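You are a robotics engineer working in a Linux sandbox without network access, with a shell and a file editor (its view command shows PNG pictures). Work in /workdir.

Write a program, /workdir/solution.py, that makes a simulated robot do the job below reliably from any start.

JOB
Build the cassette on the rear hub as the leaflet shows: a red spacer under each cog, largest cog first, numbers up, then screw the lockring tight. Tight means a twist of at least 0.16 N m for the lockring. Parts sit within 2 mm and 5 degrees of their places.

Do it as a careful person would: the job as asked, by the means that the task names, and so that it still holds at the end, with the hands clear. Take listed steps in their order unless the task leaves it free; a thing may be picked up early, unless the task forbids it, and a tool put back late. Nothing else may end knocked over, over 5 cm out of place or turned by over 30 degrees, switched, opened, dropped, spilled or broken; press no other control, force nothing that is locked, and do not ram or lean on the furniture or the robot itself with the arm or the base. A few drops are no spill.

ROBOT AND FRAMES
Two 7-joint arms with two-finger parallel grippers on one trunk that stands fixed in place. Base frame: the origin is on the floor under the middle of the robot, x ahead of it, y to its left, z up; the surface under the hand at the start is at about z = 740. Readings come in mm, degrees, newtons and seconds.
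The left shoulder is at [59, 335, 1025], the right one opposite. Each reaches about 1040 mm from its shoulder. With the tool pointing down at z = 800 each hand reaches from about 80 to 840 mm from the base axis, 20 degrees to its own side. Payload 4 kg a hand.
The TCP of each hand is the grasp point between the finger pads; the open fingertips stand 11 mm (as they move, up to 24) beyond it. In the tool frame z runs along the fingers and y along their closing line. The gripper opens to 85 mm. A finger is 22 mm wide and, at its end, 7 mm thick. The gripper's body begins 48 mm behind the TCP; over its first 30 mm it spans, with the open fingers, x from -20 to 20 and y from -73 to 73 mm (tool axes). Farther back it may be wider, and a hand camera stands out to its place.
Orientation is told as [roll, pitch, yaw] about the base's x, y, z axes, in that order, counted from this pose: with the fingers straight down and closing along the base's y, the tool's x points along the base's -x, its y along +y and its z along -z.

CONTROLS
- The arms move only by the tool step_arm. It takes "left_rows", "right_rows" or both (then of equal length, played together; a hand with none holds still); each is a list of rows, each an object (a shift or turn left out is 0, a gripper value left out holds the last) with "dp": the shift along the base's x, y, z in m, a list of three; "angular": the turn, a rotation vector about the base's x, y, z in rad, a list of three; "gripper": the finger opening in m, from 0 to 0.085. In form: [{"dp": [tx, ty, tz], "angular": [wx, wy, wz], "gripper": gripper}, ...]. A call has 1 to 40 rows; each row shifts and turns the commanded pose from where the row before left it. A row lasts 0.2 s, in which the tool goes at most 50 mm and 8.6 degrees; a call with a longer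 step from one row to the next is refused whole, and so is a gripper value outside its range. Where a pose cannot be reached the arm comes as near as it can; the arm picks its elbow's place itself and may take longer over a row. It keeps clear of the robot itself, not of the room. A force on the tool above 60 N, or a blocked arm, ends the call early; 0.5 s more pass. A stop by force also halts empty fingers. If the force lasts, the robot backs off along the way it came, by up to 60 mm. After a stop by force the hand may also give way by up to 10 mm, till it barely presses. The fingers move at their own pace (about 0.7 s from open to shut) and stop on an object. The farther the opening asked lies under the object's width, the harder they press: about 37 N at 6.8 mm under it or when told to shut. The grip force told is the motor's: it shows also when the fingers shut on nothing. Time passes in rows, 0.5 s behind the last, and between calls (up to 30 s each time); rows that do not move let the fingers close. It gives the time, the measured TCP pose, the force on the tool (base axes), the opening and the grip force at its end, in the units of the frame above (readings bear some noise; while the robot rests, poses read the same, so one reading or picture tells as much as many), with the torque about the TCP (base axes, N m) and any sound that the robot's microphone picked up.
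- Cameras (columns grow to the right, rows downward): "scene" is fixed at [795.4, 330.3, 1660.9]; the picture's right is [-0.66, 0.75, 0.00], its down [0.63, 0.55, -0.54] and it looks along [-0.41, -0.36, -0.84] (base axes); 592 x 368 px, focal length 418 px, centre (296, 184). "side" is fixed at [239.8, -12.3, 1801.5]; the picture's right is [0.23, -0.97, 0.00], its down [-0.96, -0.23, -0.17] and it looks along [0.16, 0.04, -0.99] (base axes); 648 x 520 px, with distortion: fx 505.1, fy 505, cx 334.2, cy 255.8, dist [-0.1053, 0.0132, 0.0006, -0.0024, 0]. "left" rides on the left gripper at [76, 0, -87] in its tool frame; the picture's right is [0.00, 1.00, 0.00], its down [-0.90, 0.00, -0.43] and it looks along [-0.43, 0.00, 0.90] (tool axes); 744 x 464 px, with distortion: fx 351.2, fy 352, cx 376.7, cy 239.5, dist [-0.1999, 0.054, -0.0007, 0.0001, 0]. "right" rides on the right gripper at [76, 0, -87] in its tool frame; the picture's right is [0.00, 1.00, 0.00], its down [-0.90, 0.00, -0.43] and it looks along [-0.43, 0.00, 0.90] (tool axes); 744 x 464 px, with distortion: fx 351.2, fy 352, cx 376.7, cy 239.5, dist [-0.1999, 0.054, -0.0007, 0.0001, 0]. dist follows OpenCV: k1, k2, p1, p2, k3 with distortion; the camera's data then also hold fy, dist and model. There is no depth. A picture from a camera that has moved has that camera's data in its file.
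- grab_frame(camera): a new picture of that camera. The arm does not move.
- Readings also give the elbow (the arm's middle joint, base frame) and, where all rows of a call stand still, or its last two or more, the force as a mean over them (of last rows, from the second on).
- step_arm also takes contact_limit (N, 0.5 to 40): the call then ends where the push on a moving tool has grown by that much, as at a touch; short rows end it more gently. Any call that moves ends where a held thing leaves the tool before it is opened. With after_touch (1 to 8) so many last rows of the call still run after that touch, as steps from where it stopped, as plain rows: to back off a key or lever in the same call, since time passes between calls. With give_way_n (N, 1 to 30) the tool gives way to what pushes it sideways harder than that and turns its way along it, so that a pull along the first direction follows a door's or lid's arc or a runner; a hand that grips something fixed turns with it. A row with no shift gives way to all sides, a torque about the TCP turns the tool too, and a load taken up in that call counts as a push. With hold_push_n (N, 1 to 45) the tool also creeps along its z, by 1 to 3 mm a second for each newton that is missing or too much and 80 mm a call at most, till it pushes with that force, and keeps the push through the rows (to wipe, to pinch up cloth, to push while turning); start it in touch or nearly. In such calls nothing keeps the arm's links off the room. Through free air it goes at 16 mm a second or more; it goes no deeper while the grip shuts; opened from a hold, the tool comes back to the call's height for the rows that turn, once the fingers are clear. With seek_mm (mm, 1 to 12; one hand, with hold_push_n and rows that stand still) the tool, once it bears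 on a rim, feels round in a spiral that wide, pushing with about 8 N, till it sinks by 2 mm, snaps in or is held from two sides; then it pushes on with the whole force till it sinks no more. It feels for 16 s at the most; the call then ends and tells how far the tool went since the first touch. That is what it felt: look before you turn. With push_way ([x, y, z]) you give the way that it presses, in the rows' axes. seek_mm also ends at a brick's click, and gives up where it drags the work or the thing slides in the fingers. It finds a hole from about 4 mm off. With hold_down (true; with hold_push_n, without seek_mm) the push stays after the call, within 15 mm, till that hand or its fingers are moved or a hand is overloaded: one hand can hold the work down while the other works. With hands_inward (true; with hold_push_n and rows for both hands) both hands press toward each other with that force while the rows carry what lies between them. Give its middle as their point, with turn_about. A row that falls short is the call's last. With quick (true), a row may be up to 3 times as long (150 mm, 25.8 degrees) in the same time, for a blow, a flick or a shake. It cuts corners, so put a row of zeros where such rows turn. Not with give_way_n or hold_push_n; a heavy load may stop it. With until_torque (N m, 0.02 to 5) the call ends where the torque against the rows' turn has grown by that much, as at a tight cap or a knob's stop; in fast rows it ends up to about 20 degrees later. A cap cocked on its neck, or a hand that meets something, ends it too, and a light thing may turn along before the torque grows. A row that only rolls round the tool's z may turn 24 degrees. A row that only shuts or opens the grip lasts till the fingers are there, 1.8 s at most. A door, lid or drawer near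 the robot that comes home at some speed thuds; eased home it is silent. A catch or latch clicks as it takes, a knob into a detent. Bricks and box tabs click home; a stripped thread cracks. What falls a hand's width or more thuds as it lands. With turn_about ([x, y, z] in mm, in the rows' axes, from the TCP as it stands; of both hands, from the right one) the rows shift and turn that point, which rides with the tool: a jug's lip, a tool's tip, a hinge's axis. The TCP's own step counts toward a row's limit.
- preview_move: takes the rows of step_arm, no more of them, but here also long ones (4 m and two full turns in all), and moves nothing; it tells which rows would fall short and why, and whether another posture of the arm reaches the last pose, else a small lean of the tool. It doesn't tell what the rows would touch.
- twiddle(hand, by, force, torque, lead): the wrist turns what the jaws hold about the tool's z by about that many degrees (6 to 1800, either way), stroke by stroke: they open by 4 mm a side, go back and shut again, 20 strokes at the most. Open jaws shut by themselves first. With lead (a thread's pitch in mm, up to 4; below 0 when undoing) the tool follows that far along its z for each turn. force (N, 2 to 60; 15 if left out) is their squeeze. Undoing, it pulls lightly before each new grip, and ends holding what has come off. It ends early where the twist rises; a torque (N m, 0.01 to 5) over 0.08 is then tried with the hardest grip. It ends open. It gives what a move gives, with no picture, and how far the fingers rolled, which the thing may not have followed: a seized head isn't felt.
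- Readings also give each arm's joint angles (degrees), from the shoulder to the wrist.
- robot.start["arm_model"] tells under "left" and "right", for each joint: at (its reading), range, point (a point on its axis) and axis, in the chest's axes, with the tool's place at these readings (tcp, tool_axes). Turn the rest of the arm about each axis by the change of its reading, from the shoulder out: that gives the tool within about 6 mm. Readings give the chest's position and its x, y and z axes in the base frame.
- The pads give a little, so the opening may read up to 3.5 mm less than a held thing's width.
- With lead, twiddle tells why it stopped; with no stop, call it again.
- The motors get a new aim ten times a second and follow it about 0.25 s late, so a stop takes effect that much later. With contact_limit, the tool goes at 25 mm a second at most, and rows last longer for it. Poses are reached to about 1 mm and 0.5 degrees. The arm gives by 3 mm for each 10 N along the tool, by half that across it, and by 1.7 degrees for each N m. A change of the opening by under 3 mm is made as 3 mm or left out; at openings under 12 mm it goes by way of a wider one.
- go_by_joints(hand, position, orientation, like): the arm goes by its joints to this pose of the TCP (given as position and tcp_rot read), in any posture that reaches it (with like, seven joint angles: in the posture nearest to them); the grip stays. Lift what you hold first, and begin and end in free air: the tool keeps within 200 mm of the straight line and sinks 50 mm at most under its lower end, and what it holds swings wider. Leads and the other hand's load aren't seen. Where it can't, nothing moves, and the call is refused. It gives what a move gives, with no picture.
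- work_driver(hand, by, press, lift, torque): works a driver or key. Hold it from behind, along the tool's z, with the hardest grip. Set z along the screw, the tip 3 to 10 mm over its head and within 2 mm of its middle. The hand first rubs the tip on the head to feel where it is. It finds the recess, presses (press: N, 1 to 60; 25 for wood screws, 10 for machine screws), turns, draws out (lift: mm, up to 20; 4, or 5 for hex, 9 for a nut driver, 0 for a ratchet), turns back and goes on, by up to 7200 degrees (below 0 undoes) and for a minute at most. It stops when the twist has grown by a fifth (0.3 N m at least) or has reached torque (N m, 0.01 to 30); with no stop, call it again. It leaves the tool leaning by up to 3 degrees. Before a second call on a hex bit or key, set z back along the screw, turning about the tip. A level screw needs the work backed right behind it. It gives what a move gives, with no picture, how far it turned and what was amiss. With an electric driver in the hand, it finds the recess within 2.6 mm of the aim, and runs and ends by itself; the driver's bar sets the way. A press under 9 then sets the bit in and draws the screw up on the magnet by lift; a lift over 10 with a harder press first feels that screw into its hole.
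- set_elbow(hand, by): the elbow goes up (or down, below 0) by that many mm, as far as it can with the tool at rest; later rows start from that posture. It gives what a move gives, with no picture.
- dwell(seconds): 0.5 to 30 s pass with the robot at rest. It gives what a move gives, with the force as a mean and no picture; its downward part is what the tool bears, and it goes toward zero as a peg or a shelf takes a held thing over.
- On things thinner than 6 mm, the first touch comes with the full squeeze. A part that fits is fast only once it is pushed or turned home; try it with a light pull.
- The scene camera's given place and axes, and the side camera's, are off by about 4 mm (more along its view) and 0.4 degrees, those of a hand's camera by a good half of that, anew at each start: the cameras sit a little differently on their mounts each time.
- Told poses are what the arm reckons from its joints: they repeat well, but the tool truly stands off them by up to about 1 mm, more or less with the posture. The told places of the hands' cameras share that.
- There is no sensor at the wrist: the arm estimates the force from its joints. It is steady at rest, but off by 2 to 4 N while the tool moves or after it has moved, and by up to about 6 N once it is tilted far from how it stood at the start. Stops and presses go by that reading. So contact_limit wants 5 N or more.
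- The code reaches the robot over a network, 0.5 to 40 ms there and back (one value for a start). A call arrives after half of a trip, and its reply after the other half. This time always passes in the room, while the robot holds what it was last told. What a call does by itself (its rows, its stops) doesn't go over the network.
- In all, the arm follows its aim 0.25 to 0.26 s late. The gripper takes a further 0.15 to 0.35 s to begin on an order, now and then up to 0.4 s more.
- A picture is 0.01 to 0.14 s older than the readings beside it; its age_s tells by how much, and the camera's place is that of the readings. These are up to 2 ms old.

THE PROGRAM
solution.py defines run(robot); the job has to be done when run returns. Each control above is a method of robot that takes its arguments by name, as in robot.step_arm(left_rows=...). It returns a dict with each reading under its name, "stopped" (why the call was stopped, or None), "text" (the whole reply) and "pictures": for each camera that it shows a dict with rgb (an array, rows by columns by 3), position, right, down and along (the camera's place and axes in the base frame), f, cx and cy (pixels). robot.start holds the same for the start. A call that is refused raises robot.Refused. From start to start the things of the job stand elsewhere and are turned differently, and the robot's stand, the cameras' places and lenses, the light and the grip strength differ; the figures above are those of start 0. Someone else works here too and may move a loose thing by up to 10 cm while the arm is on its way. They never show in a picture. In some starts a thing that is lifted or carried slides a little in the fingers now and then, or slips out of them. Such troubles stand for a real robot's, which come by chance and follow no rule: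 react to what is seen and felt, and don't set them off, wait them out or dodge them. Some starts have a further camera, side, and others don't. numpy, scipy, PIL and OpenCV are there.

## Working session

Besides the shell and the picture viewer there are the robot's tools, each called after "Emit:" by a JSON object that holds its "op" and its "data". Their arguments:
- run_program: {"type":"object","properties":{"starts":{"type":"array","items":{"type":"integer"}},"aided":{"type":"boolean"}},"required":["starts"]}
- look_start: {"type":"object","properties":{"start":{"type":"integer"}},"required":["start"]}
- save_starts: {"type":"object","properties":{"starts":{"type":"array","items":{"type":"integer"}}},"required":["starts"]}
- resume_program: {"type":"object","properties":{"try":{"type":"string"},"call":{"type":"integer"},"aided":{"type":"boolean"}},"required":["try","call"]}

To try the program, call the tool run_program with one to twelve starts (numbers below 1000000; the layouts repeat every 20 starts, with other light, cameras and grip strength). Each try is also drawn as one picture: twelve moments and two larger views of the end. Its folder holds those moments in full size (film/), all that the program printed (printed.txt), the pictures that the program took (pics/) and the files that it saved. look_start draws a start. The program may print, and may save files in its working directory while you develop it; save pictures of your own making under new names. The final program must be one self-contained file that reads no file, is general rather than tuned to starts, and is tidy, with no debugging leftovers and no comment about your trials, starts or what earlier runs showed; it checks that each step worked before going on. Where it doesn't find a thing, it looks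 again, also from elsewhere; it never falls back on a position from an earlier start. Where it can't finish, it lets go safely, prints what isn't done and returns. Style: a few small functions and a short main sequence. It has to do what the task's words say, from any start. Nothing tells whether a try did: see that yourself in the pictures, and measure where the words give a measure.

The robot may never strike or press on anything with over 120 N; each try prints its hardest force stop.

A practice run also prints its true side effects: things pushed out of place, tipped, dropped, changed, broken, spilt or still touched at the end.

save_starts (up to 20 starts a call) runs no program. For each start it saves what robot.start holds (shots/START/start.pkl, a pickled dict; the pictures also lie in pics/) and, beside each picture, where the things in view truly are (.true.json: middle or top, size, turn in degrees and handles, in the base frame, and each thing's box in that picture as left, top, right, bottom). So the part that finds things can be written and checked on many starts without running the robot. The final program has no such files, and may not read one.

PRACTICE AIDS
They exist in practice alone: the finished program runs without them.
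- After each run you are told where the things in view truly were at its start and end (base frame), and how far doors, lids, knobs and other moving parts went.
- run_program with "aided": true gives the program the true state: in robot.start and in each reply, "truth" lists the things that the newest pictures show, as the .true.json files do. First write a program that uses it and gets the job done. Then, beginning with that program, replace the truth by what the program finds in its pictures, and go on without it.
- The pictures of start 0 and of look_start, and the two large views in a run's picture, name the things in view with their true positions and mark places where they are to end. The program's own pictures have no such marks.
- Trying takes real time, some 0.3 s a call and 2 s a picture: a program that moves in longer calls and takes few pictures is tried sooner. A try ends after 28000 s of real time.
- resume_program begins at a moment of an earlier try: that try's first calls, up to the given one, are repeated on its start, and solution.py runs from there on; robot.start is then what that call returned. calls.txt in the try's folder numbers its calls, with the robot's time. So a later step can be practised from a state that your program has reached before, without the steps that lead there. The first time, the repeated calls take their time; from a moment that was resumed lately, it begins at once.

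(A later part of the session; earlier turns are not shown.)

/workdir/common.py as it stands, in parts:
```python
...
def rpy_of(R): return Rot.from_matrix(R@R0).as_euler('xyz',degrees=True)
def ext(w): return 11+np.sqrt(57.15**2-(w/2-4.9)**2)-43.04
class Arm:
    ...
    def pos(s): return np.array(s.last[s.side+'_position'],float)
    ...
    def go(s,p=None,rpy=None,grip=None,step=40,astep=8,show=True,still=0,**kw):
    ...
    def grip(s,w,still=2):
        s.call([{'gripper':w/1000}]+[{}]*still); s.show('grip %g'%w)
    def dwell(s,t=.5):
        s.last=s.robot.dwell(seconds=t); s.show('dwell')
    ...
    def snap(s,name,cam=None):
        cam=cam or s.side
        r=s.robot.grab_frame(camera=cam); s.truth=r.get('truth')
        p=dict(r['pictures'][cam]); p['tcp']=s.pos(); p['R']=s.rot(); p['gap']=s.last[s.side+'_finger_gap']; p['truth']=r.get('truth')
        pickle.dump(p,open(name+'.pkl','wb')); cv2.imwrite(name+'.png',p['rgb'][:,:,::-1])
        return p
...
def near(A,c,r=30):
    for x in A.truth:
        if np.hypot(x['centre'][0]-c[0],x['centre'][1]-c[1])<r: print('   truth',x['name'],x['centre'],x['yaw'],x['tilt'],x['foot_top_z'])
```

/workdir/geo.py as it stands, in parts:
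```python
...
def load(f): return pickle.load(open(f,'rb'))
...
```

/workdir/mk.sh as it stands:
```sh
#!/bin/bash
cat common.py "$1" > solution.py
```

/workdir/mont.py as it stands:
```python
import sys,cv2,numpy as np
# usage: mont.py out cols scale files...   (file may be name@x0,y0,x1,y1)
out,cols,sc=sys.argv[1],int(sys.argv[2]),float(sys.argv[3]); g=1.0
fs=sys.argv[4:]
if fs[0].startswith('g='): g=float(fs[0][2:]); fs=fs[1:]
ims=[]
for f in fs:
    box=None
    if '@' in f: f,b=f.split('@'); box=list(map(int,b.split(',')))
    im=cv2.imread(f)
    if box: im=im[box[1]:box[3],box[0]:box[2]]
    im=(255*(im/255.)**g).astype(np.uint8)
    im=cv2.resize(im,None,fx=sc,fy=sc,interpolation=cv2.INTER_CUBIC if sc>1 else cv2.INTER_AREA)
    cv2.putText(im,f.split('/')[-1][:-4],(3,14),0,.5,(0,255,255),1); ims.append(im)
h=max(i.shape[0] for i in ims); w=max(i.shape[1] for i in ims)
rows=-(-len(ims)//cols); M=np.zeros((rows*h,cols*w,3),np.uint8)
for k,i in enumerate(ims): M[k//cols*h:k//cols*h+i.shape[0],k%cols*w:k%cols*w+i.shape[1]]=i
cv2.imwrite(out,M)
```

```bash
cd /workdir && cut -c1-260 runs/024_start40/printed.txt | head -12
```

```text
at l t 383.9 p [525.0, 0.7, 914.7] err [0.1, 0.6, -2.3] rot [0.2, 0.1, 89.9] F [0.7, 0.1, -0.2] T [0.3, 0.01, -0.02] gap 50.5 0.1 stop None
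tw l t 446.3 p [525.1, -0.4, 914.7] err [0.2, -0.5, -2.3] rot [0.8, -0.1, 89.9] F [1.4, 0.0, -0.9] T [0.19, 0.23, -0.07] gap 58.4 0.0 stop None
[('stopped', None), ('clock', 446.3), ('fingers rolled', 720.0), ('strokes', 6)]
strokes: 6
   truth [525.0, 0.0, 891.0] -91.0
at l t 448.7 p [524.7, 0.3, 912.5] err [-0.2, 0.2, -4.5] rot [0.8, -0.1, 89.9] F [2.1, -0.3, -0.9] T [0.08, 0.15, 0.14] gap 50.5 0.1 stop None
tw l t 523.1 p [525.0, 0.6, 912.1] err [0.1, 0.5, -4.9] rot [0.5, -0.9, 146.4] F [0.6, -0.3, -0.8] T [0.21, -0.05, 0.0] gap 58.4 0.1 stop the twist at the wrist rose to the torque asked for
[('stopped', 'the twist at the wrist rose to the torque asked for'), ('clock', 523.1), ('fingers rolled', 709.0), ('strokes', 7)]
stopped: the twist at the wrist rose to the torque asked for
   truth [525.0, 0.0, 889.0] -87.0
at l t 525.5 p [525.0, 0.6, 912.1] err [0.1, 0.5, -4.9] rot [0.5, -0.9, 146.4] F [0.5, -0.2, -0.8] T [0.2, -0.07, -0.01] gap 50.5 0.0 stop None
tw l t 539.0 p [525.2, 0.2, 912.4] err [0.3, 0.1, -4.6] rot [0.6, -0.9, 137.6] F [0.3, -0.5, -0.2] T [0.17, -0.09, 0.1] gap 58.4 0.0 stop the twist at the wrist rose to the torque asked for
```

```bash
cd /workdir && cat > e18.py <<'EOF'
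def rp(x,z):
    x=np.array(x,float); z=np.array(z,float); return rpy_of(np.c_[x,np.cross(z,x),z])
def run(robot):
    L=Arm(robot,'left'); Rr=Arm(robot,'right')
    C=np.array([458,198.]); z=758+ext(65)
    L.go([*C,930],[0,0,0],grip=75,show=False)
    L.go([*C,790],show=False)
    L.go([*C,z],step=6,still=1,show=False); L.grip(54); h=L.pos()[2]-761
    L.go([*C,790],step=8,show=False)
    L.go([*C,1000],step=20,show=False)
    r=robot.preview_move(left_rows=[{'dp':[.45,0,0]},{'dp':[0,-.3,0]}]); print({k:v for k,v in r.items() if k!='truth'})
    r=robot.preview_move(left_rows=[{'dp':[.05,0,0]}]); print({k:v for k,v in r.items() if k!='truth'})
    Rr.go([450,-200,1050],[0,0,-90],grip=80)
    Rr.go([450,-200,1050],rp([0,0,1],[0,1,0]))
    L.go([450,h,1050],rp([-1,0,0],[0,-1,0]),step=20,still=2)
    Rr.dwell(); Rr.snap('h0'); near(Rr,[450,0])
    Rr.go([450,-60,1050],still=2); Rr.snap('h1')
    Rr.go([450,-ext(65)+4,1050],step=5,still=2); Rr.snap('h2'); print(Rr.last['text'])
    Rr.grip(54); L.grip(80); L.go([450,200,1050],step=20); Rr.dwell(); Rr.snap('h3'); near(Rr,[450,0])
    L.go([450,250,1000],[0,0,0],still=2); Rr.snap('h4')
    Rr.go([450,-100,1000],[0,0,-90],step=20,still=2); Rr.snap('h5'); near(Rr,[450,-100])
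    Rr.go([450,-100,1100],rp([0,0,1],[0,1,0]),step=20,still=2)
    L.go([450,170,1050],[0,0,0],still=2); Rr.snap('h6')
    L.go([450,200,1050],[0,0,90],still=2); Rr.snap('h7')
    L.grip(40); Rr.snap('h8')
EOF
./mk.sh e18.py
```

```text
(no output)
```

Emit:
{"op": "run_program", "data": {"starts": [40], "aided": true}}

```text
start 40: the program ran to its end; ended at 50 s after 33 calls; force stops 0; side effects: none; picture: runs/025_start40/film.png
truly, at the start (base frame, mm): cassette spacer middle [374.0, 207.0, 755.0], turned -90.0 degrees; twenty-one-tooth cog middle [570.0, 186.0, 761.0], turned -90.0 degrees; cassette spacer middle [374.0, 138.0, 755.0], turned -90.0 degrees; nineteen-tooth cog middle [635.0, 90.0, 761.0], turned -90.0 degrees; cassette spacer middle [374.0, 69.0, 755.0], turned -90.0 degrees; seventeen-tooth cog middle [635.0, -88.0, 761.0], turned -90.0 degrees; cassette spacer middle [374.0, 0.0, 755.0], turned -90.0 degrees; sixteen-tooth cog middle [568.0, -190.0, 761.0], turned -90.0 degrees; cassette spacer middle [374.0, -69.0, 755.0], turned -90.0 degrees; fifteen-tooth cog middle [458.0, 198.0, 761.0], turned -90.0 degrees; cassette spacer middle [374.0, -138.0, 755.0], turned -90.0 degrees; fourteen-tooth cog middle [462.0, 103.0, 761.0], turned -90.0 degrees; cassette spacer middle [374.0, -207.0, 755.0], turned -90.0 degrees; thirteen-tooth cog middle [462.0, -103.0, 761.0], turned -90.0 degrees; cassette spacer middle [442.0, 0.0, 755.0], turned -90.0 degrees; twelve-tooth cog middle [458.0, -198.0, 761.0], turned -90.0 degrees
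truly, at the end (base frame, mm): cassette spacer middle [374.0, 207.0, 755.0], turned -90.0 degrees; twenty-one-tooth cog middle [570.0, 186.0, 761.0], turned -90.0 degrees; cassette spacer middle [374.0, 138.0, 756.0], turned -90.0 degrees; nineteen-tooth cog middle [635.0, 90.0, 761.0], turned -90.0 degrees; cassette spacer middle [374.0, 69.0, 755.0], turned -90.0 degrees; seventeen-tooth cog middle [635.0, -88.0, 761.0], turned -90.0 degrees; cassette spacer middle [374.0, 0.0, 755.0], turned -90.0 degrees; sixteen-tooth cog middle [568.0, -190.0, 761.0], turned -90.0 degrees; cassette spacer middle [374.0, -69.0, 755.0], turned -90.0 degrees; fifteen-tooth cog middle [403.0, 153.0, 753.0], turned 4.0 degrees; cassette spacer middle [374.0, -138.0, 755.0], turned -90.0 degrees; fourteen-tooth cog middle [462.0, 88.0, 759.0], turned -76.0 degrees; cassette spacer middle [374.0, -207.0, 755.0], turned -90.0 degrees; thirteen-tooth cog middle [462.0, -103.0, 761.0], turned -90.0 degrees; cassette spacer middle [442.0, 0.0, 755.0], turned -90.0 degrees; twelve-tooth cog middle [458.0, -198.0, 761.0], turned -90.0 degrees
que: [0.49, -0.12, 0.06]
left_finger_gap: 64.7
left_grip_force: 40.2
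left_joint angles: [-42.5, 93.7, -96.7, 116.2, 25.4, 18.3, 154.1]
left_elbow: [361.0, 623.0, 1004.0]
right_position: [450.3, -14.7, 1049.6]
right_tcp_rot: [-147.8, 89.8, 122.3]
right_contact_force: [-0.6, -1.8, -3.6]
right_mean force: [-0.64, -1.75, -3.49]
right_ft_torque: [0.39, -0.31, -0.09]
right_finger_gap: 80.5
right_grip_force: 0.0
right_joint angles: [-22.4, 47.2, -33.6, 116.8, -82.7, 67.3, 157.5]
right_elbow: [341.1, -452.9, 1313.0]
right joints allow a turn about the tool's z of: [330.0, -20.0]
chest position: [0.0, 0.1, 1024.7]
chest axes: [[1.0, 0.0, 0.0], [0.0, 1.0, 0.0], [0.0, 0.0, 1.0]]
grip 54 r t 26.7 p [452.6, -16.6, 1049.2] err [2.6, -2.6, -0.8] rot [-150.7, 89.8, 119.1] F [1.0, -4.1, -3.6] T [0.32, -0.31, -0.39] gap 54.5 1.7 stop None
grip 80 l t 29.1 p [446.5, 17.2, 1050.3] err [-3.5, 2.0, 0.3] rot [-89.7, -0.1, -0.4] F [-0.2, 3.0, 1.6] T [0.58, -0.24, 0.08] gap 80.9 0.4 stop None
go l t 31.6 p [449.4, 200.9, 1050.2] err [-0.6, 0.9, 0.2] rot [-89.8, -0.1, 0.2] F [0.7, 2.0, 0.6] T [0.27, -0.23, 0.15] gap 80.9 0.1 stop None
dwell r t 32.7 p [450.4, -14.6, 1049.7] err [0.4, -0.6, -0.3] rot [-148.2, 89.8, 121.9] F [-2.9, -0.6, -3.6] T [0.32, -0.27, -0.47] gap 54.5 0.0 stop None
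   truth cassette spacer [442.0, 0.0, 755.0] -90.0 0 [754.0, 757.0]
go l t 36.1 p [449.4, 251.3, 999.5] err [-0.6, 1.3, -0.5] rot [0.0, -0.1, 0.1] F [0.4, 0.6, 0.2] T [0.09, -0.06, -0.03] gap 80.5 0.0 stop None
go r t 39.5 p [450.2, -101.1, 999.4] err [0.2, -1.1, -0.6] rot [-0.1, 0.1, -89.9] F [0.7, 0.8, 0.1] T [-0.14, 0.04, -0.05] gap 54.5 0.1 stop None
   truth thirteen-tooth cog [462.0, -103.0, 761.0] -90.0 0 [760.0, 762.0]
solution.py:84: UserWarning: Gimbal lock detected. Setting third angle to zero since it is not possible to uniquely determine all angles.
  Rr.go([450,-100,1100],rp([0,0,1],[0,1,0]),step=20,still=2)
go r t 42.9 p [450.7, -100.8, 1098.7] err [0.7, -0.8, -1.3] rot [-53.5, 89.6, -143.5] F [-1.0, -2.5, -3.2] T [0.39, -0.18, -0.24] gap 54.5 0.0 stop None
go l t 44.5 p [449.2, 170.6, 1050.1] err [-0.8, 0.6, 0.1] rot [-0.1, -0.1, 0.1] F [0.8, 0.7, 0.3] T [-0.19, -0.2, 0.02] gap 80.5 0.0 stop None
go l t 47.9 p [448.9, 201.4, 1050.2] err [-1.1, 1.4, 0.2] rot [-0.1, 0.2, 89.8] F [0.8, -0.5, 0.0] T [0.09, -0.04, 0.05] gap 80.5 0.0 stop None
grip 40 l t 49.7 p [448.9, 201.4, 1050.1] err [-1.1, 1.4, 0.1] rot [0.0, 0.2, 89.8] F [0.8, -0.5, 0.0] T [0.07, -0.05, 0.06] gap 40.3 0.0 stop None
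```

```bash
cd /workdir && cut -c1-420 runs/025_start40/printed.txt | head -11;  python mont.py v/a.png 2 1 g=0.7 runs/025_start40/h{0,1,2,3,6,7}.png
```

```text
grip 54 l t 6.1 p [457.8, 198.4, 776.2] err [-0.2, 0.4, 0.2] rot [-0.1, -0.1, -0.1] F [-0.1, 0.4, 2.0] T [0.29, -0.23, 0.16] gap 64.7 40.5 stop None
{'stopped': None, 'text': 'left hand would fall short: row 1, 2 (row 1: joint 4 at its end (1 is at the shoulder); short by 181.0 mm and 0.0 degrees; no clear posture reaches the last pose from here)', 'left hand would fall short': 'row 1, 2 (row 1: joint 4 at its end (1 is at the shoulder); short by 181.0 mm and 0.0 degrees; no clear posture reaches the last pose from here)', 'pictures': {}}
{'stopped': None, 'text': 'every row is in reach', 'every row is in reach': '', 'pictures': {}}
go r t 12.8 p [450.4, -199.7, 1049.5] err [0.4, 0.3, -0.5] rot [-0.3, 0.1, -90.4] F [0.0, 0.6, -0.9] T [0.01, -0.03, 0.01] gap 80.5 0.1 stop None
solution.py:76: UserWarning: Gimbal lock detected. Setting third angle to zero since it is not possible to uniquely determine all angles.
  Rr.go([450,-200,1050],rp([0,0,1],[0,1,0]))
go r t 15.7 p [450.2, -200.4, 1049.3] err [0.2, -0.4, -0.7] rot [-157.6, 89.9, 112.6] F [-1.3, -1.8, -2.8] T [0.2, -0.21, -0.05] gap 79.9 0.1 stop None
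go l t 19.1 p [449.9, 16.0, 1050.7] err [-0.1, 0.8, 0.7] rot [-89.7, -0.1, 0.0] F [0.6, 3.5, 2.3] T [0.47, -0.22, -0.09] gap 64.7 40.3 stop None
dwell r t 20.1 p [450.4, -200.5, 1049.4] err [0.4, -0.5, -0.6] rot [-150.7, 89.8, 119.4] F [-2.1, -0.5, -2.5] T [0.08, -0.17, -0.11] gap 80.5 0.1 stop None
   truth fifteen-tooth cog [450.0, 1.0, 1050.0] -89.0 89 [1018.0, 1083.0]
   truth cassette spacer [442.0, 0.0, 755.0] -90.0 0 [754.0, 757.0]
```

View /workdir/v/a.png

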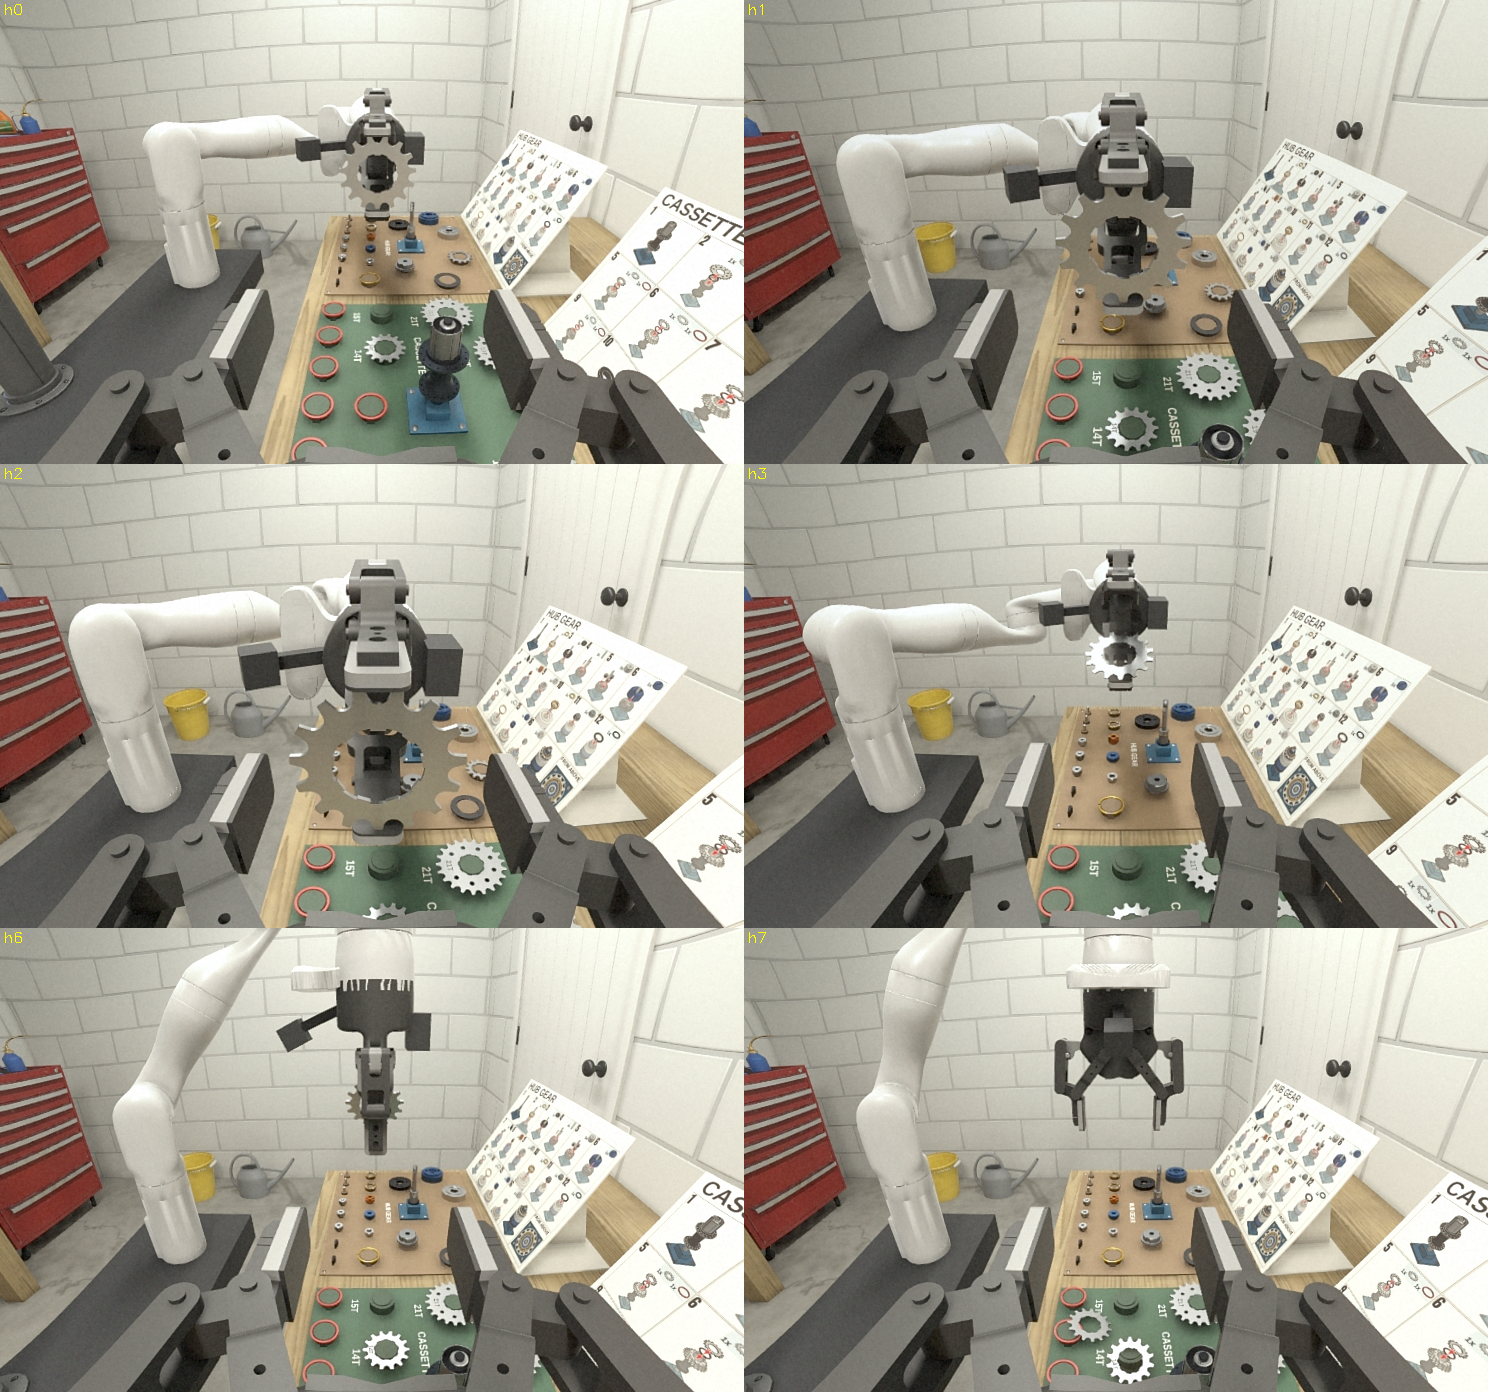

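```bash
cd /workdir; cat common.py; echo ------; cat geo.py; echo ------; cat e16.py; echo -----; cat mont.py; ls; ls shots/0 shots/0/pics
```

```text
import numpy as np, cv2, pickle, time
from scipy.spatial.transform import Rotation as Rot
R0=np.diag([-1.,1.,-1.])
def rot_of(rpy): return Rot.from_euler('xyz',rpy,degrees=True).as_matrix()@R0
def rpy_of(R): return Rot.from_matrix(R@R0).as_euler('xyz',degrees=True)
def ext(w): return 11+np.sqrt(57.15**2-(w/2-4.9)**2)-43.04
class Arm:
    def __init__(s,robot,side):
        s.robot=robot; s.side=side; s.last=robot.start
        s.p=s.pos(); s.R=s.rot()
    def pos(s): return np.array(s.last[s.side+'_position'],float)
    def rot(s): return rot_of(s.last[s.side+'_tcp_rot'])
    def force(s): return np.array(s.last[s.side+'_contact_force'],float)
    def gap(s): return s.last[s.side+'_finger_gap']
    def call(s,rows,**kw):
        r=s.robot.step_arm(**{s.side+'_rows':rows},**kw); s.last=r
        return r
    def go(s,p=None,rpy=None,grip=None,step=40,astep=8,show=True,still=0,**kw):
        p0=s.p; Ra=s.R
        p=p0 if p is None else np.array(p,float)
        R=Ra if rpy is None else rot_of(rpy)
        w=Rot.from_matrix(R@Ra.T).as_rotvec(); d=p-p0
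        n=int(max(1,np.ceil(np.linalg.norm(d)/step),np.ceil(np.degrees(np.linalg.norm(w))/astep)))
        row={'dp':(d/n/1000).tolist(),'angular':(w/n).tolist()}
        if grip is not None: row['gripper']=grip/1000
        rows=[row]*n+[{}]*still
        s.p=p; s.R=R
        while rows:
            r=s.call(rows[:40],**kw); rows=rows[40:]
            if r['stopped']:
                s.p=s.pos()
                if 'measured' in r['stopped']: s.R=s.rot()
                break
        if show: s.show('go')
        return r
    def grip(s,w,still=2):
        s.call([{'gripper':w/1000}]+[{}]*still); s.show('grip %g'%w)
    def dwell(s,t=.5):
        s.last=s.robot.dwell(seconds=t); s.show('dwell')
    def show(s,tag=''):
        r=s.last; k=s.side
        print(tag,k[0],'t',r['clock'],'p',r[k+'_position'],'err',np.round(s.pos()-s.p,1).tolist(),'rot',r[k+'_tcp_rot'],'F',r[k+'_contact_force'],'T',r[k+'_ft_torque'],'gap',r[k+'_finger_gap'],r[k+'_grip_force'],'stop',r['stopped'],flush=True)
    def snap(s,name,cam=None):
        cam=cam or s.side
        r=s.robot.grab_frame(camera=cam); s.truth=r.get('truth')
        p=dict(r['pictures'][cam]); p['tcp']=s.pos(); p['R']=s.rot(); p['gap']=s.last[s.side+'_finger_gap']; p['truth']=r.get('truth')
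        pickle.dump(p,open(name+'.pkl','wb')); cv2.imwrite(name+'.png',p['rgb'][:,:,::-1])
        return p
    def tell(s,*names):
        t=s.truth
        if isinstance(t,dict): t=t.get('things',t)
        for x in t or []:
            if any(n in x['name'] for n in names): print('   truth',x['name'],x['centre'],x['yaw'],x['tilt'])
def precise(A,p,n=4,tol=.15):
    p=np.array(p,float)
    for i in range(n):
        e=p-A.pos()
        if np.abs(e[:2]).max()<=tol: break
        A.go(A.p+e,still=1)
def near(A,c,r=30):
    for x in A.truth:
        if np.hypot(x['centre'][0]-c[0],x['centre'][1]-c[1])<r: print('   truth',x['name'],x['centre'],x['yaw'],x['tilt'],x['foot_top_z'])
------
import numpy as np, cv2, pickle
def load(f): return pickle.load(open(f,'rb'))
def project(p,X):
    X=np.asarray(X,float)-p['position']
    z=X@p['along']; x=X@p['right']/z; y=X@p['down']/z
    k1,k2,p1,p2,k3=p.get('dist',np.zeros(5)); r2=x*x+y*y; s=1+r2*(k1+r2*(k2+r2*k3))
    return np.stack([p['f']*(x*s+2*p1*x*y+p2*(r2+2*x*x))+p['cx'],p.get('fy',p['f'])*(y*s+p1*(r2+2*y*y)+2*p2*x*y)+p['cy']],-1)
def ray(p,uv):
    K=np.array([[p['f'],0,p['cx']],[0,p.get('fy',p['f']),p['cy']],[0,0,1]])
    uv=np.asarray(uv,float)
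    x=cv2.undistortPointsIter(uv.reshape(-1,1,2),K,np.array(p.get('dist',np.zeros(5)),float),None,None,(3,50,1e-9))[:,0]
    d=x[:,:1]*p['right']+x[:,1:]*p['down']+p['along']
    return d.reshape(uv.shape[:-1]+(3,))
def onplane(p,uv,z):
    d=ray(p,uv); return p['position']+d*((z-p['position'][2])/d[...,2:])
def rect(p,c,z,half,res):
    g=np.arange(-half,half+1e-6,res); X,Y=np.meshgrid(g+c[0],g+c[1],indexing='ij')
    uv=project(p,np.stack([X,Y,np.full_like(X,z)],-1)).astype(np.float32)
    return cv2.remap(p['rgb'],uv[...,0],uv[...,1],cv2.INTER_CUBIC)
def tri(obs):
    A=np.zeros((3,3));b=np.zeros(3)
    for p,uv in obs:
        d=ray(p,uv); d/=np.linalg.norm(d); M=np.eye(3)-np.outer(d,d); A+=M;b+=M@p['position']
    X=np.linalg.solve(A,b); return X,[np.round(project(p,X)-uv,2) for p,uv in obs]
def gam(im,g): return (255*(im/255.)**g).astype(np.uint8)
------
H=np.array([525.5,0.6])
def spacer(L,C,k):
    e=ext(41)
    L.go([*C,930],[0,0,0],grip=52,show=False)
    L.go([*C,790],show=False)
    L.go([*C,752+e],still=1,step=8,show=False)
    L.grip(30); off=np.array([L.pos()[0]-C[0],0]); h=L.pos()[2]-754
    L.go([*C,800],step=10,show=False)
    L.go([*C,900+h],show=False)
    L.go([*(H+off),900+h],show=False)
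    L.go([*(H+off),891+h],still=2,show=False); L.snap('s%d_a'%k)
    L.go([*(H+off),851+4.4*k+h],step=2,contact_limit=6); print('spacer',k,'bottom',L.pos()[2]-h)
    L.grip(50); L.go([*H,935],still=1,show=False); L.snap('s%d_b'%k); near(L,H)
def cog(L,C,D,k):
    e=ext(min(D,85))
    if D>85:
        L.go([C[0]+27,C[1],930],[0,0,0],grip=85,show=False)
        L.go([C[0]+27,C[1],780],show=False)
        L.go([C[0]+27,C[1],757+e],step=6,still=1,show=False)
        L.go([C[0]+21,C[1],757+e],step=2,show=False)
        L.go([C[0]+3,C[1],749+e],step=2,still=1)
        L.go(L.pos()+[.5,0,0],step=4,still=2); off=np.array([L.pos()[0]-C[0]+.5,0])
    else:
        L.go([*C,930],[0,0,0],grip=min(85,D+10),show=False)
        L.go([*C,790],show=False)
        L.go([*C,756.5+e],step=6,still=1,show=False); L.grip(D-11); off=np.array([L.pos()[0]-C[0],0])
    h=L.pos()[2]-760
    L.go(L.p+[0,0,15],step=5,show=False)
    L.go([*L.p[:2],902+h],step=20,show=False)
    L.go([*(H+off),902+h],show=False)
    L.go([*(H+off),891+h],still=2,step=5); L.snap('c%d_a'%k)
    seat=855+4.4*k
    L.go([*(H+off),min(seat-3,884)+h],step=1,contact_limit=5); print('cog',k,'bottom',L.pos()[2]-h)
    if L.pos()[2]-h>886:
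        L.snap('c%d_b'%k)
        L.go(hold_push_n=8,seek_mm=2,still=2); print('cog',k,'bottom after seek',L.pos()[2]-h, L.last['text'][-300:]); L.p=L.pos(); L.R=L.rot()
        L.snap('c%d_c'%k); near(L,H)
    if D>85: L.go(L.p+[16,0,0],step=1.5)
    else: L.grip(min(85,D+10))
    L.go([*L.p[:2],935],show=False); L.go([*H,935],[0,0,0],still=1,show=False); L.snap('c%d_d'%k); near(L,H)
def run(robot):
    L=Arm(robot,'left'); Rr=Arm(robot,'right')
    SP=[(442,0),(374,0),(374,69),(374,-69),(374,138),(374,-138),(374,-207),(374,207)]
    SP=[(442,0),(374,0),(374,-69),(374,-138),(374,69),(374,138),(374,-207),(374,207)]
    CG=[((570,186),89),((635,90),81),((635,-88),73),((568,-190),69),((458,198),65),((462,103),61),((462,-103),57),((458,-198),53)]
    home={'left':[400,300,1000],'right':[400,-300,1000]}
    cur=[L]; Rr.go(home['right'],[0,0,0])
    def arm(y):
        A=L if y>=0 else Rr
        if A is not cur[0]: cur[0].go(home[cur[0].side],[0,0,0],show=False); cur[0]=A
        return A
    for k in range(8):
        spacer(arm(SP[k][1]),np.array(SP[k],float),k)
        cog(arm(CG[k][0][1]),np.array(CG[k][0],float),CG[k][1],k)
    arm(1); L.go([*H,960],[0,0,0],still=1); L.snap('end'); near(L,H)
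    C=np.array([642,0.])
    L.go([*C,940],[0,0,90],grip=52); L.go([*C,800],still=1); L.snap('k0')
    L.go([*C,755.5+ext(40)],step=5,still=1); L.grip(28); L.snap('k1'); near(L,C)
    L.go([*C,800],step=5); L.go([*C,935],step=20,still=1); L.snap('k2'); near(L,C)
    L.go([*H,935],step=20,still=1); L.go([*H,920],step=5,still=1); L.snap('k3')
    L.go([*H,905],step=.5,contact_limit=5); L.dwell(); L.snap('k4'); L.tell('lock')
-----
import sys,cv2,numpy as np
# usage: mont.py out cols scale files...   (file may be name@x0,y0,x1,y1)
out,cols,sc=sys.argv[1],int(sys.argv[2]),float(sys.argv[3]); g=1.0
fs=sys.argv[4:]
if fs[0].startswith('g='): g=float(fs[0][2:]); fs=fs[1:]
ims=[]
for f in fs:
    box=None
    if '@' in f: f,b=f.split('@'); box=list(map(int,b.split(',')))
    im=cv2.imread(f)
    if box: im=im[box[1]:box[3],box[0]:box[2]]
    im=(255*(im/255.)**g).astype(np.uint8)
    im=cv2.resize(im,None,fx=sc,fy=sc,interpolation=cv2.INTER_CUBIC if sc>1 else cv2.INTER_AREA)
    cv2.putText(im,f.split('/')[-1][:-4],(3,14),0,.5,(0,255,255),1); ims.append(im)
h=max(i.shape[0] for i in ims); w=max(i.shape[1] for i in ims)
rows=-(-len(ims)//cols); M=np.zeros((rows*h,cols*w,3),np.uint8)
for k,i in enumerate(ims): M[k//cols*h:k//cols*h+i.shape[0],k%cols*w:k%cols*w+i.shape[1]]=i
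cv2.imwrite(out,M)
common.py
e1.py
e10.py
e11.py
e12.py
e13.py
e14.py
e15.py
e16.py
e17.py
e18.py
e2.py
e3.py
e4.py
e5.py
e6.py
e7.py
e8.py
e9.py
geo.py
mk.sh
mont.py
pics
runs
shots
solution.py
start0
t1.py
v
shots/0:
pics
start.pkl

shots/0/pics:
000_left.json
000_left.png
000_left.true.json
000_right.json
000_right.png
000_right.true.json
000_scene.json
000_scene.png
000_scene.true.json
000_side.json
000_side.png
000_side.true.json
```

```bash
cd /workdir; cat shots/0/pics/*left*.true.json | head -c 5000; echo; python -c "
import pickle
s=pickle.load(open('shots/0/start.pkl','rb'))
print(s.keys()); print(s['text'][:3000]); print(s['arm_model'])"
```

```text
{"time_s": 0.0, "things": [{"name": "cassette spacer", "centre": [374.0, 207.0, 755.0], "size": [41.0, 41.0, 3.0], "yaw": -90.0, "tilt": 0, "foot_top_z": [754.0, 757.0], "box": [355, 101, 388, 134]}, {"name": "twenty-one-tooth cog", "centre": [570.0, 186.0, 761.0], "size": [89.0, 89.0, 2.0], "yaw": -90.0, "tilt": 0, "foot_top_z": [760.0, 762.0], "box": [327, 228, 389, 283]}, {"name": "cassette spacer", "centre": [374.0, 138.0, 755.0], "size": [41.0, 41.0, 3.0], "yaw": -90.0, "tilt": 0, "foot_top_z": [754.0, 757.0], "box": [300, 101, 333, 135]}, {"name": "nineteen-tooth cog", "centre": [635.0, 90.0, 761.0], "size": [81.0, 81.0, 2.0], "yaw": -90.0, "tilt": 0, "foot_top_z": [760.0, 762.0], "box": [271, 271, 323, 315]}, {"name": "cassette spacer", "centre": [374.0, 69.0, 755.0], "size": [41.0, 41.0, 3.0], "yaw": -90.0, "tilt": 0, "foot_top_z": [754.0, 757.0], "box": [248, 103, 281, 137]}, {"name": "seventeen-tooth cog", "centre": [635.0, -88.0, 761.0], "size": [73.0, 73.0, 2.0], "yaw": -90.0, "tilt": 0, "foot_top_z": [760.0, 762.0], "box": [172, 274, 214, 311]}, {"name": "cassette spacer", "centre": [374.0, 0.0, 755.0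], "size": [41.0, 41.0, 3.0], "yaw": -90.0, "tilt": 0, "foot_top_z": [754.0, 757.0], "box": [199, 106, 231, 140]}, {"name": "sixteen-tooth cog", "centre": [568.0, -190.0, 761.0], "size": [69.0, 69.0, 2.0], "yaw": -90.0, "tilt": 0, "foot_top_z": [760.0, 762.0], "box": [109, 235, 148, 274]}, {"name": "cassette spacer", "centre": [374.0, -69.0, 755.0], "size": [41.0, 41.0, 3.0], "yaw": -90.0, "tilt": 0, "foot_top_z": [754.0, 757.0], "box": [153, 109, 185, 143]}, {"name": "fifteen-tooth cog", "centre": [458.0, 198.0, 761.0], "size": [65.0, 65.0, 2.0], "yaw": -90.0, "tilt": 0, "foot_top_z": [760.0, 762.0], "box": [340, 158, 390, 206]}, {"name": "cassette spacer", "centre": [374.0, -138.0, 755.0], "size": [41.0, 41.0, 3.0], "yaw": -90.0, "tilt": 0, "foot_top_z": [754.0, 757.0], "box": [112, 113, 141, 146]}, {"name": "fourteen-tooth cog", "centre": [462.0, 103.0, 761.0], "size": [61.0, 61.0, 2.0], "yaw": -90.0, "tilt": 0, "foot_top_z": [760.0, 762.0], "box": [272, 163, 317, 208]}, {"name": "cassette spacer", "centre": [374.0, -207.0, 755.0], "size": [41.0, 41.0, 3.0], "yaw": -90.0, "tilt": 0, "foot_top_z": [754.0, 757.0], "box": [74, 118, 102, 149]}, {"name": "thirteen-tooth cog", "centre": [462.0, -103.0, 761.0], "size": [57.0, 57.0, 2.0], "yaw": -90.0, "tilt": 0, "foot_top_z": [760.0, 762.0], "box": [140, 169, 177, 210]}, {"name": "cassette spacer", "centre": [442.0, 0.0, 755.0], "size": [41.0, 41.0, 3.0], "yaw": -90.0, "tilt": 0, "foot_top_z": [754.0, 757.0], "box": [208, 157, 237, 188]}, {"name": "twelve-tooth cog", "centre": [458.0, -198.0, 761.0], "size": [53.0, 53.0, 2.0], "yaw": -90.0, "tilt": 0, "foot_top_z": [760.0, 762.0], "box": [89, 172, 121, 207]}]}
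dict_keys(['stopped', 'text', 'clock', 'left_position', 'left_tcp_rot', 'left_contact_force', 'left_ft_torque', 'left_finger_gap', 'left_grip_force', 'left_joint angles', 'left_elbow', 'right_position', 'right_tcp_rot', 'right_contact_force', 'right_ft_torque', 'right_finger_gap', 'right_grip_force', 'right_joint angles', 'right_elbow', 'chest position', 'chest axes', 'pictures', 'arm_model'])
clock: 0.0
left_position: [406.6, 214.5, 1125.5]
left_tcp_rot: [0.0, 0.1, 0.1]
left_contact_force: [0.0, 0.0, 0.0]
left_ft_torque: [0.0, 0.0, 0.0]
left_finger_gap: 85.2
left_grip_force: 0.0
left_joint angles: [-11.8, 9.6, -36.4, 83.4, 5.6, 89.0, 155.6]
left_elbow: [122.9, 350.0, 1440.2]
right_position: [419.0, -189.9, 1105.6]
right_tcp_rot: [0.0, 0.0, 0.1]
right_contact_force: [0.0, 0.0, 0.0]
right_ft_torque: [0.0, 0.0, 0.0]
right_finger_gap: 85.2
right_grip_force: 0.0
right_joint angles: [-21.7, 17.7, -58.9, 83.3, 15.1, 87.4, 143.3]
right_elbow: [170.8, -383.1, 1427.1]
chest position: [0.0, 0.0, 1024.9]
chest axes: [[1.0, 0.0004, 0.0], [-0.0004, 1.0, 0.0], [0.0, 0.0, 1.0]]
{'left': {'at': [-11.82, 9.58, -36.44, 83.36, 5.63, 88.95, 155.56], 'range': [[-175.0, 175.0], [-126.0, 126.0], [-175.0, 175.0], [2.0, 145.0], [-175.0, 175.0], [-117.0, 117.0], [-175.0, 175.0]], 'point': [[60.0, 330.0, -128.4], [58.9, 335.3, 0.0], [91.9, 348.7, 207.4], [123.5, 350.1, 415.5], [310.8, 258.4, 412.2], [407.2, 214.5, 410.2], [407.0, 214.3, 242.7]], 'axis': [[0.0, 0.0, -1.0], [-0.2048, 0.9788, 0.0], [0.1628, 0.0341, 0.9861], [0.4085, 0.9074, -0.0988], [0.9109, -0.4122, -0.019], [0.4122, 0.9111, -0.0008], [-0.001, -0.0004, -1.0]], 'slides': [False, False, False, False, False, False, False], 'tcp': [406.8, 214.2, 100.7], 'tool_axes': [[-1.0, -0.0018, 0.001], [-0.0018, 1.0, -0.0004], [-0.001, -0.0004, -1.0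]]}, 'right': {'at': [-21.68, 17.67, -58.95, 83.28, 15.1, 87.43, 143.32], 'range': [[-175.0, 175.0], [-126.0, 126.0], [-175.0, 175.0], [2.0, 145.0], [-175.0, 175.0], [-117.0, 117.0], [-175.0, 175.0]], 'point': [[60.0, -330.0, -128.4], [58.0, -335.0, 0.0], [115.0, -364.5, 200.5], [170.7, -383.1, 402.6], [334.0, -253.7, 395.0], [418.8, -190.2, 390.4], [418.8, -190.1, 222.9]], 'axis': [[0.0, 0.0, 1.0], [0.3694, 0.9293, 0.0], [-0.2821, 0.1121, -0.9528], [-0.568, 0.7808, 0.26], [-0.8009, -0.5972, 0.044], [-0.5978, 0.8016, -0.0002], [-0.0008, -0.0003, 1.0]], 'slides': [False, False, False, False, False, False, False], 'tcp': [418.9, -190.0, 80.9], 'tool_axes': [[-1.0, -0.0006, -0.0008], [-0.0006, 1.0, 0.0003], [0.0008, 0.0003, -1.0]]}}
```

```bash
cd /workdir; python mont.py v/a.png 2 1.0 shots/1/pics/000_left.png shots/1/pics/000_right.png shots/13/pics/000_left.png shots/13/pics/000_right.png; ls runs/019_start40 | head -100 | tr '\n' ' '; ls runs/002* | tr '\n' ' '
```

```text
c0_a.pkl c0_a.png c0_d.pkl c0_d.png c1_a.pkl c1_a.png c1_b.pkl c1_b.png c1_c.pkl c1_c.png c1_d.pkl c1_d.png c2_a.pkl c2_a.png c2_b.pkl c2_b.png c2_c.pkl c2_c.png c2_d.pkl c2_d.png c3_a.pkl c3_a.png c3_b.pkl c3_b.png c3_c.pkl c3_c.png c3_d.pkl c3_d.png c4_a.pkl c4_a.png c4_b.pkl c4_b.png c4_c.pkl c4_c.png c4_d.pkl c4_d.png c5_a.pkl c5_a.png c5_d.pkl c5_d.png c6_a.pkl c6_a.png c6_b.pkl c6_b.png c6_c.pkl c6_c.png c6_d.pkl c6_d.png c7_a.pkl c7_a.png c7_b.pkl c7_b.png c7_c.pkl c7_c.png c7_d.pkl c7_d.png calls.txt end.pkl end.png film film.png k0.pkl k0.png k1.pkl k1.png k2.pkl k2.png k3.pkl k3.png k4.pkl k4.png pics printed.txt s0_a.pkl s0_a.png s0_b.pkl s0_b.png s1_a.pkl s1_a.png s1_b.pkl s1_b.png s2_a.pkl s2_a.png s2_b.pkl s2_b.png s3_a.pkl s3_a.png s3_b.pkl s3_b.png s4_a.pkl s4_a.png s4_b.pkl s4_b.png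 s5_a.pkl s5_a.png s5_b.pkl s5_b.png s6_a.pkl s6_a.png s6_b.pkl a_15.pkl a_15.png a_21.pkl a_21.png a_21side.pkl a_21side.png a_hub.pkl a_hub.png a_hub2.pkl a_hub2.png a_hub3.pkl a_hub3.png a_leaf.pkl a_leaf.png a_leaf2.pkl a_leaf2.png a_leaf3.pkl a_leaf3.png a_lock.pkl a_lock.png a_side0.pkl a_side0.png a_side1.pkl a_side1.png a_sp.pkl a_sp.png a_top.pkl a_top.png calls.txt film film.png pics printed.txt solution.py 
```

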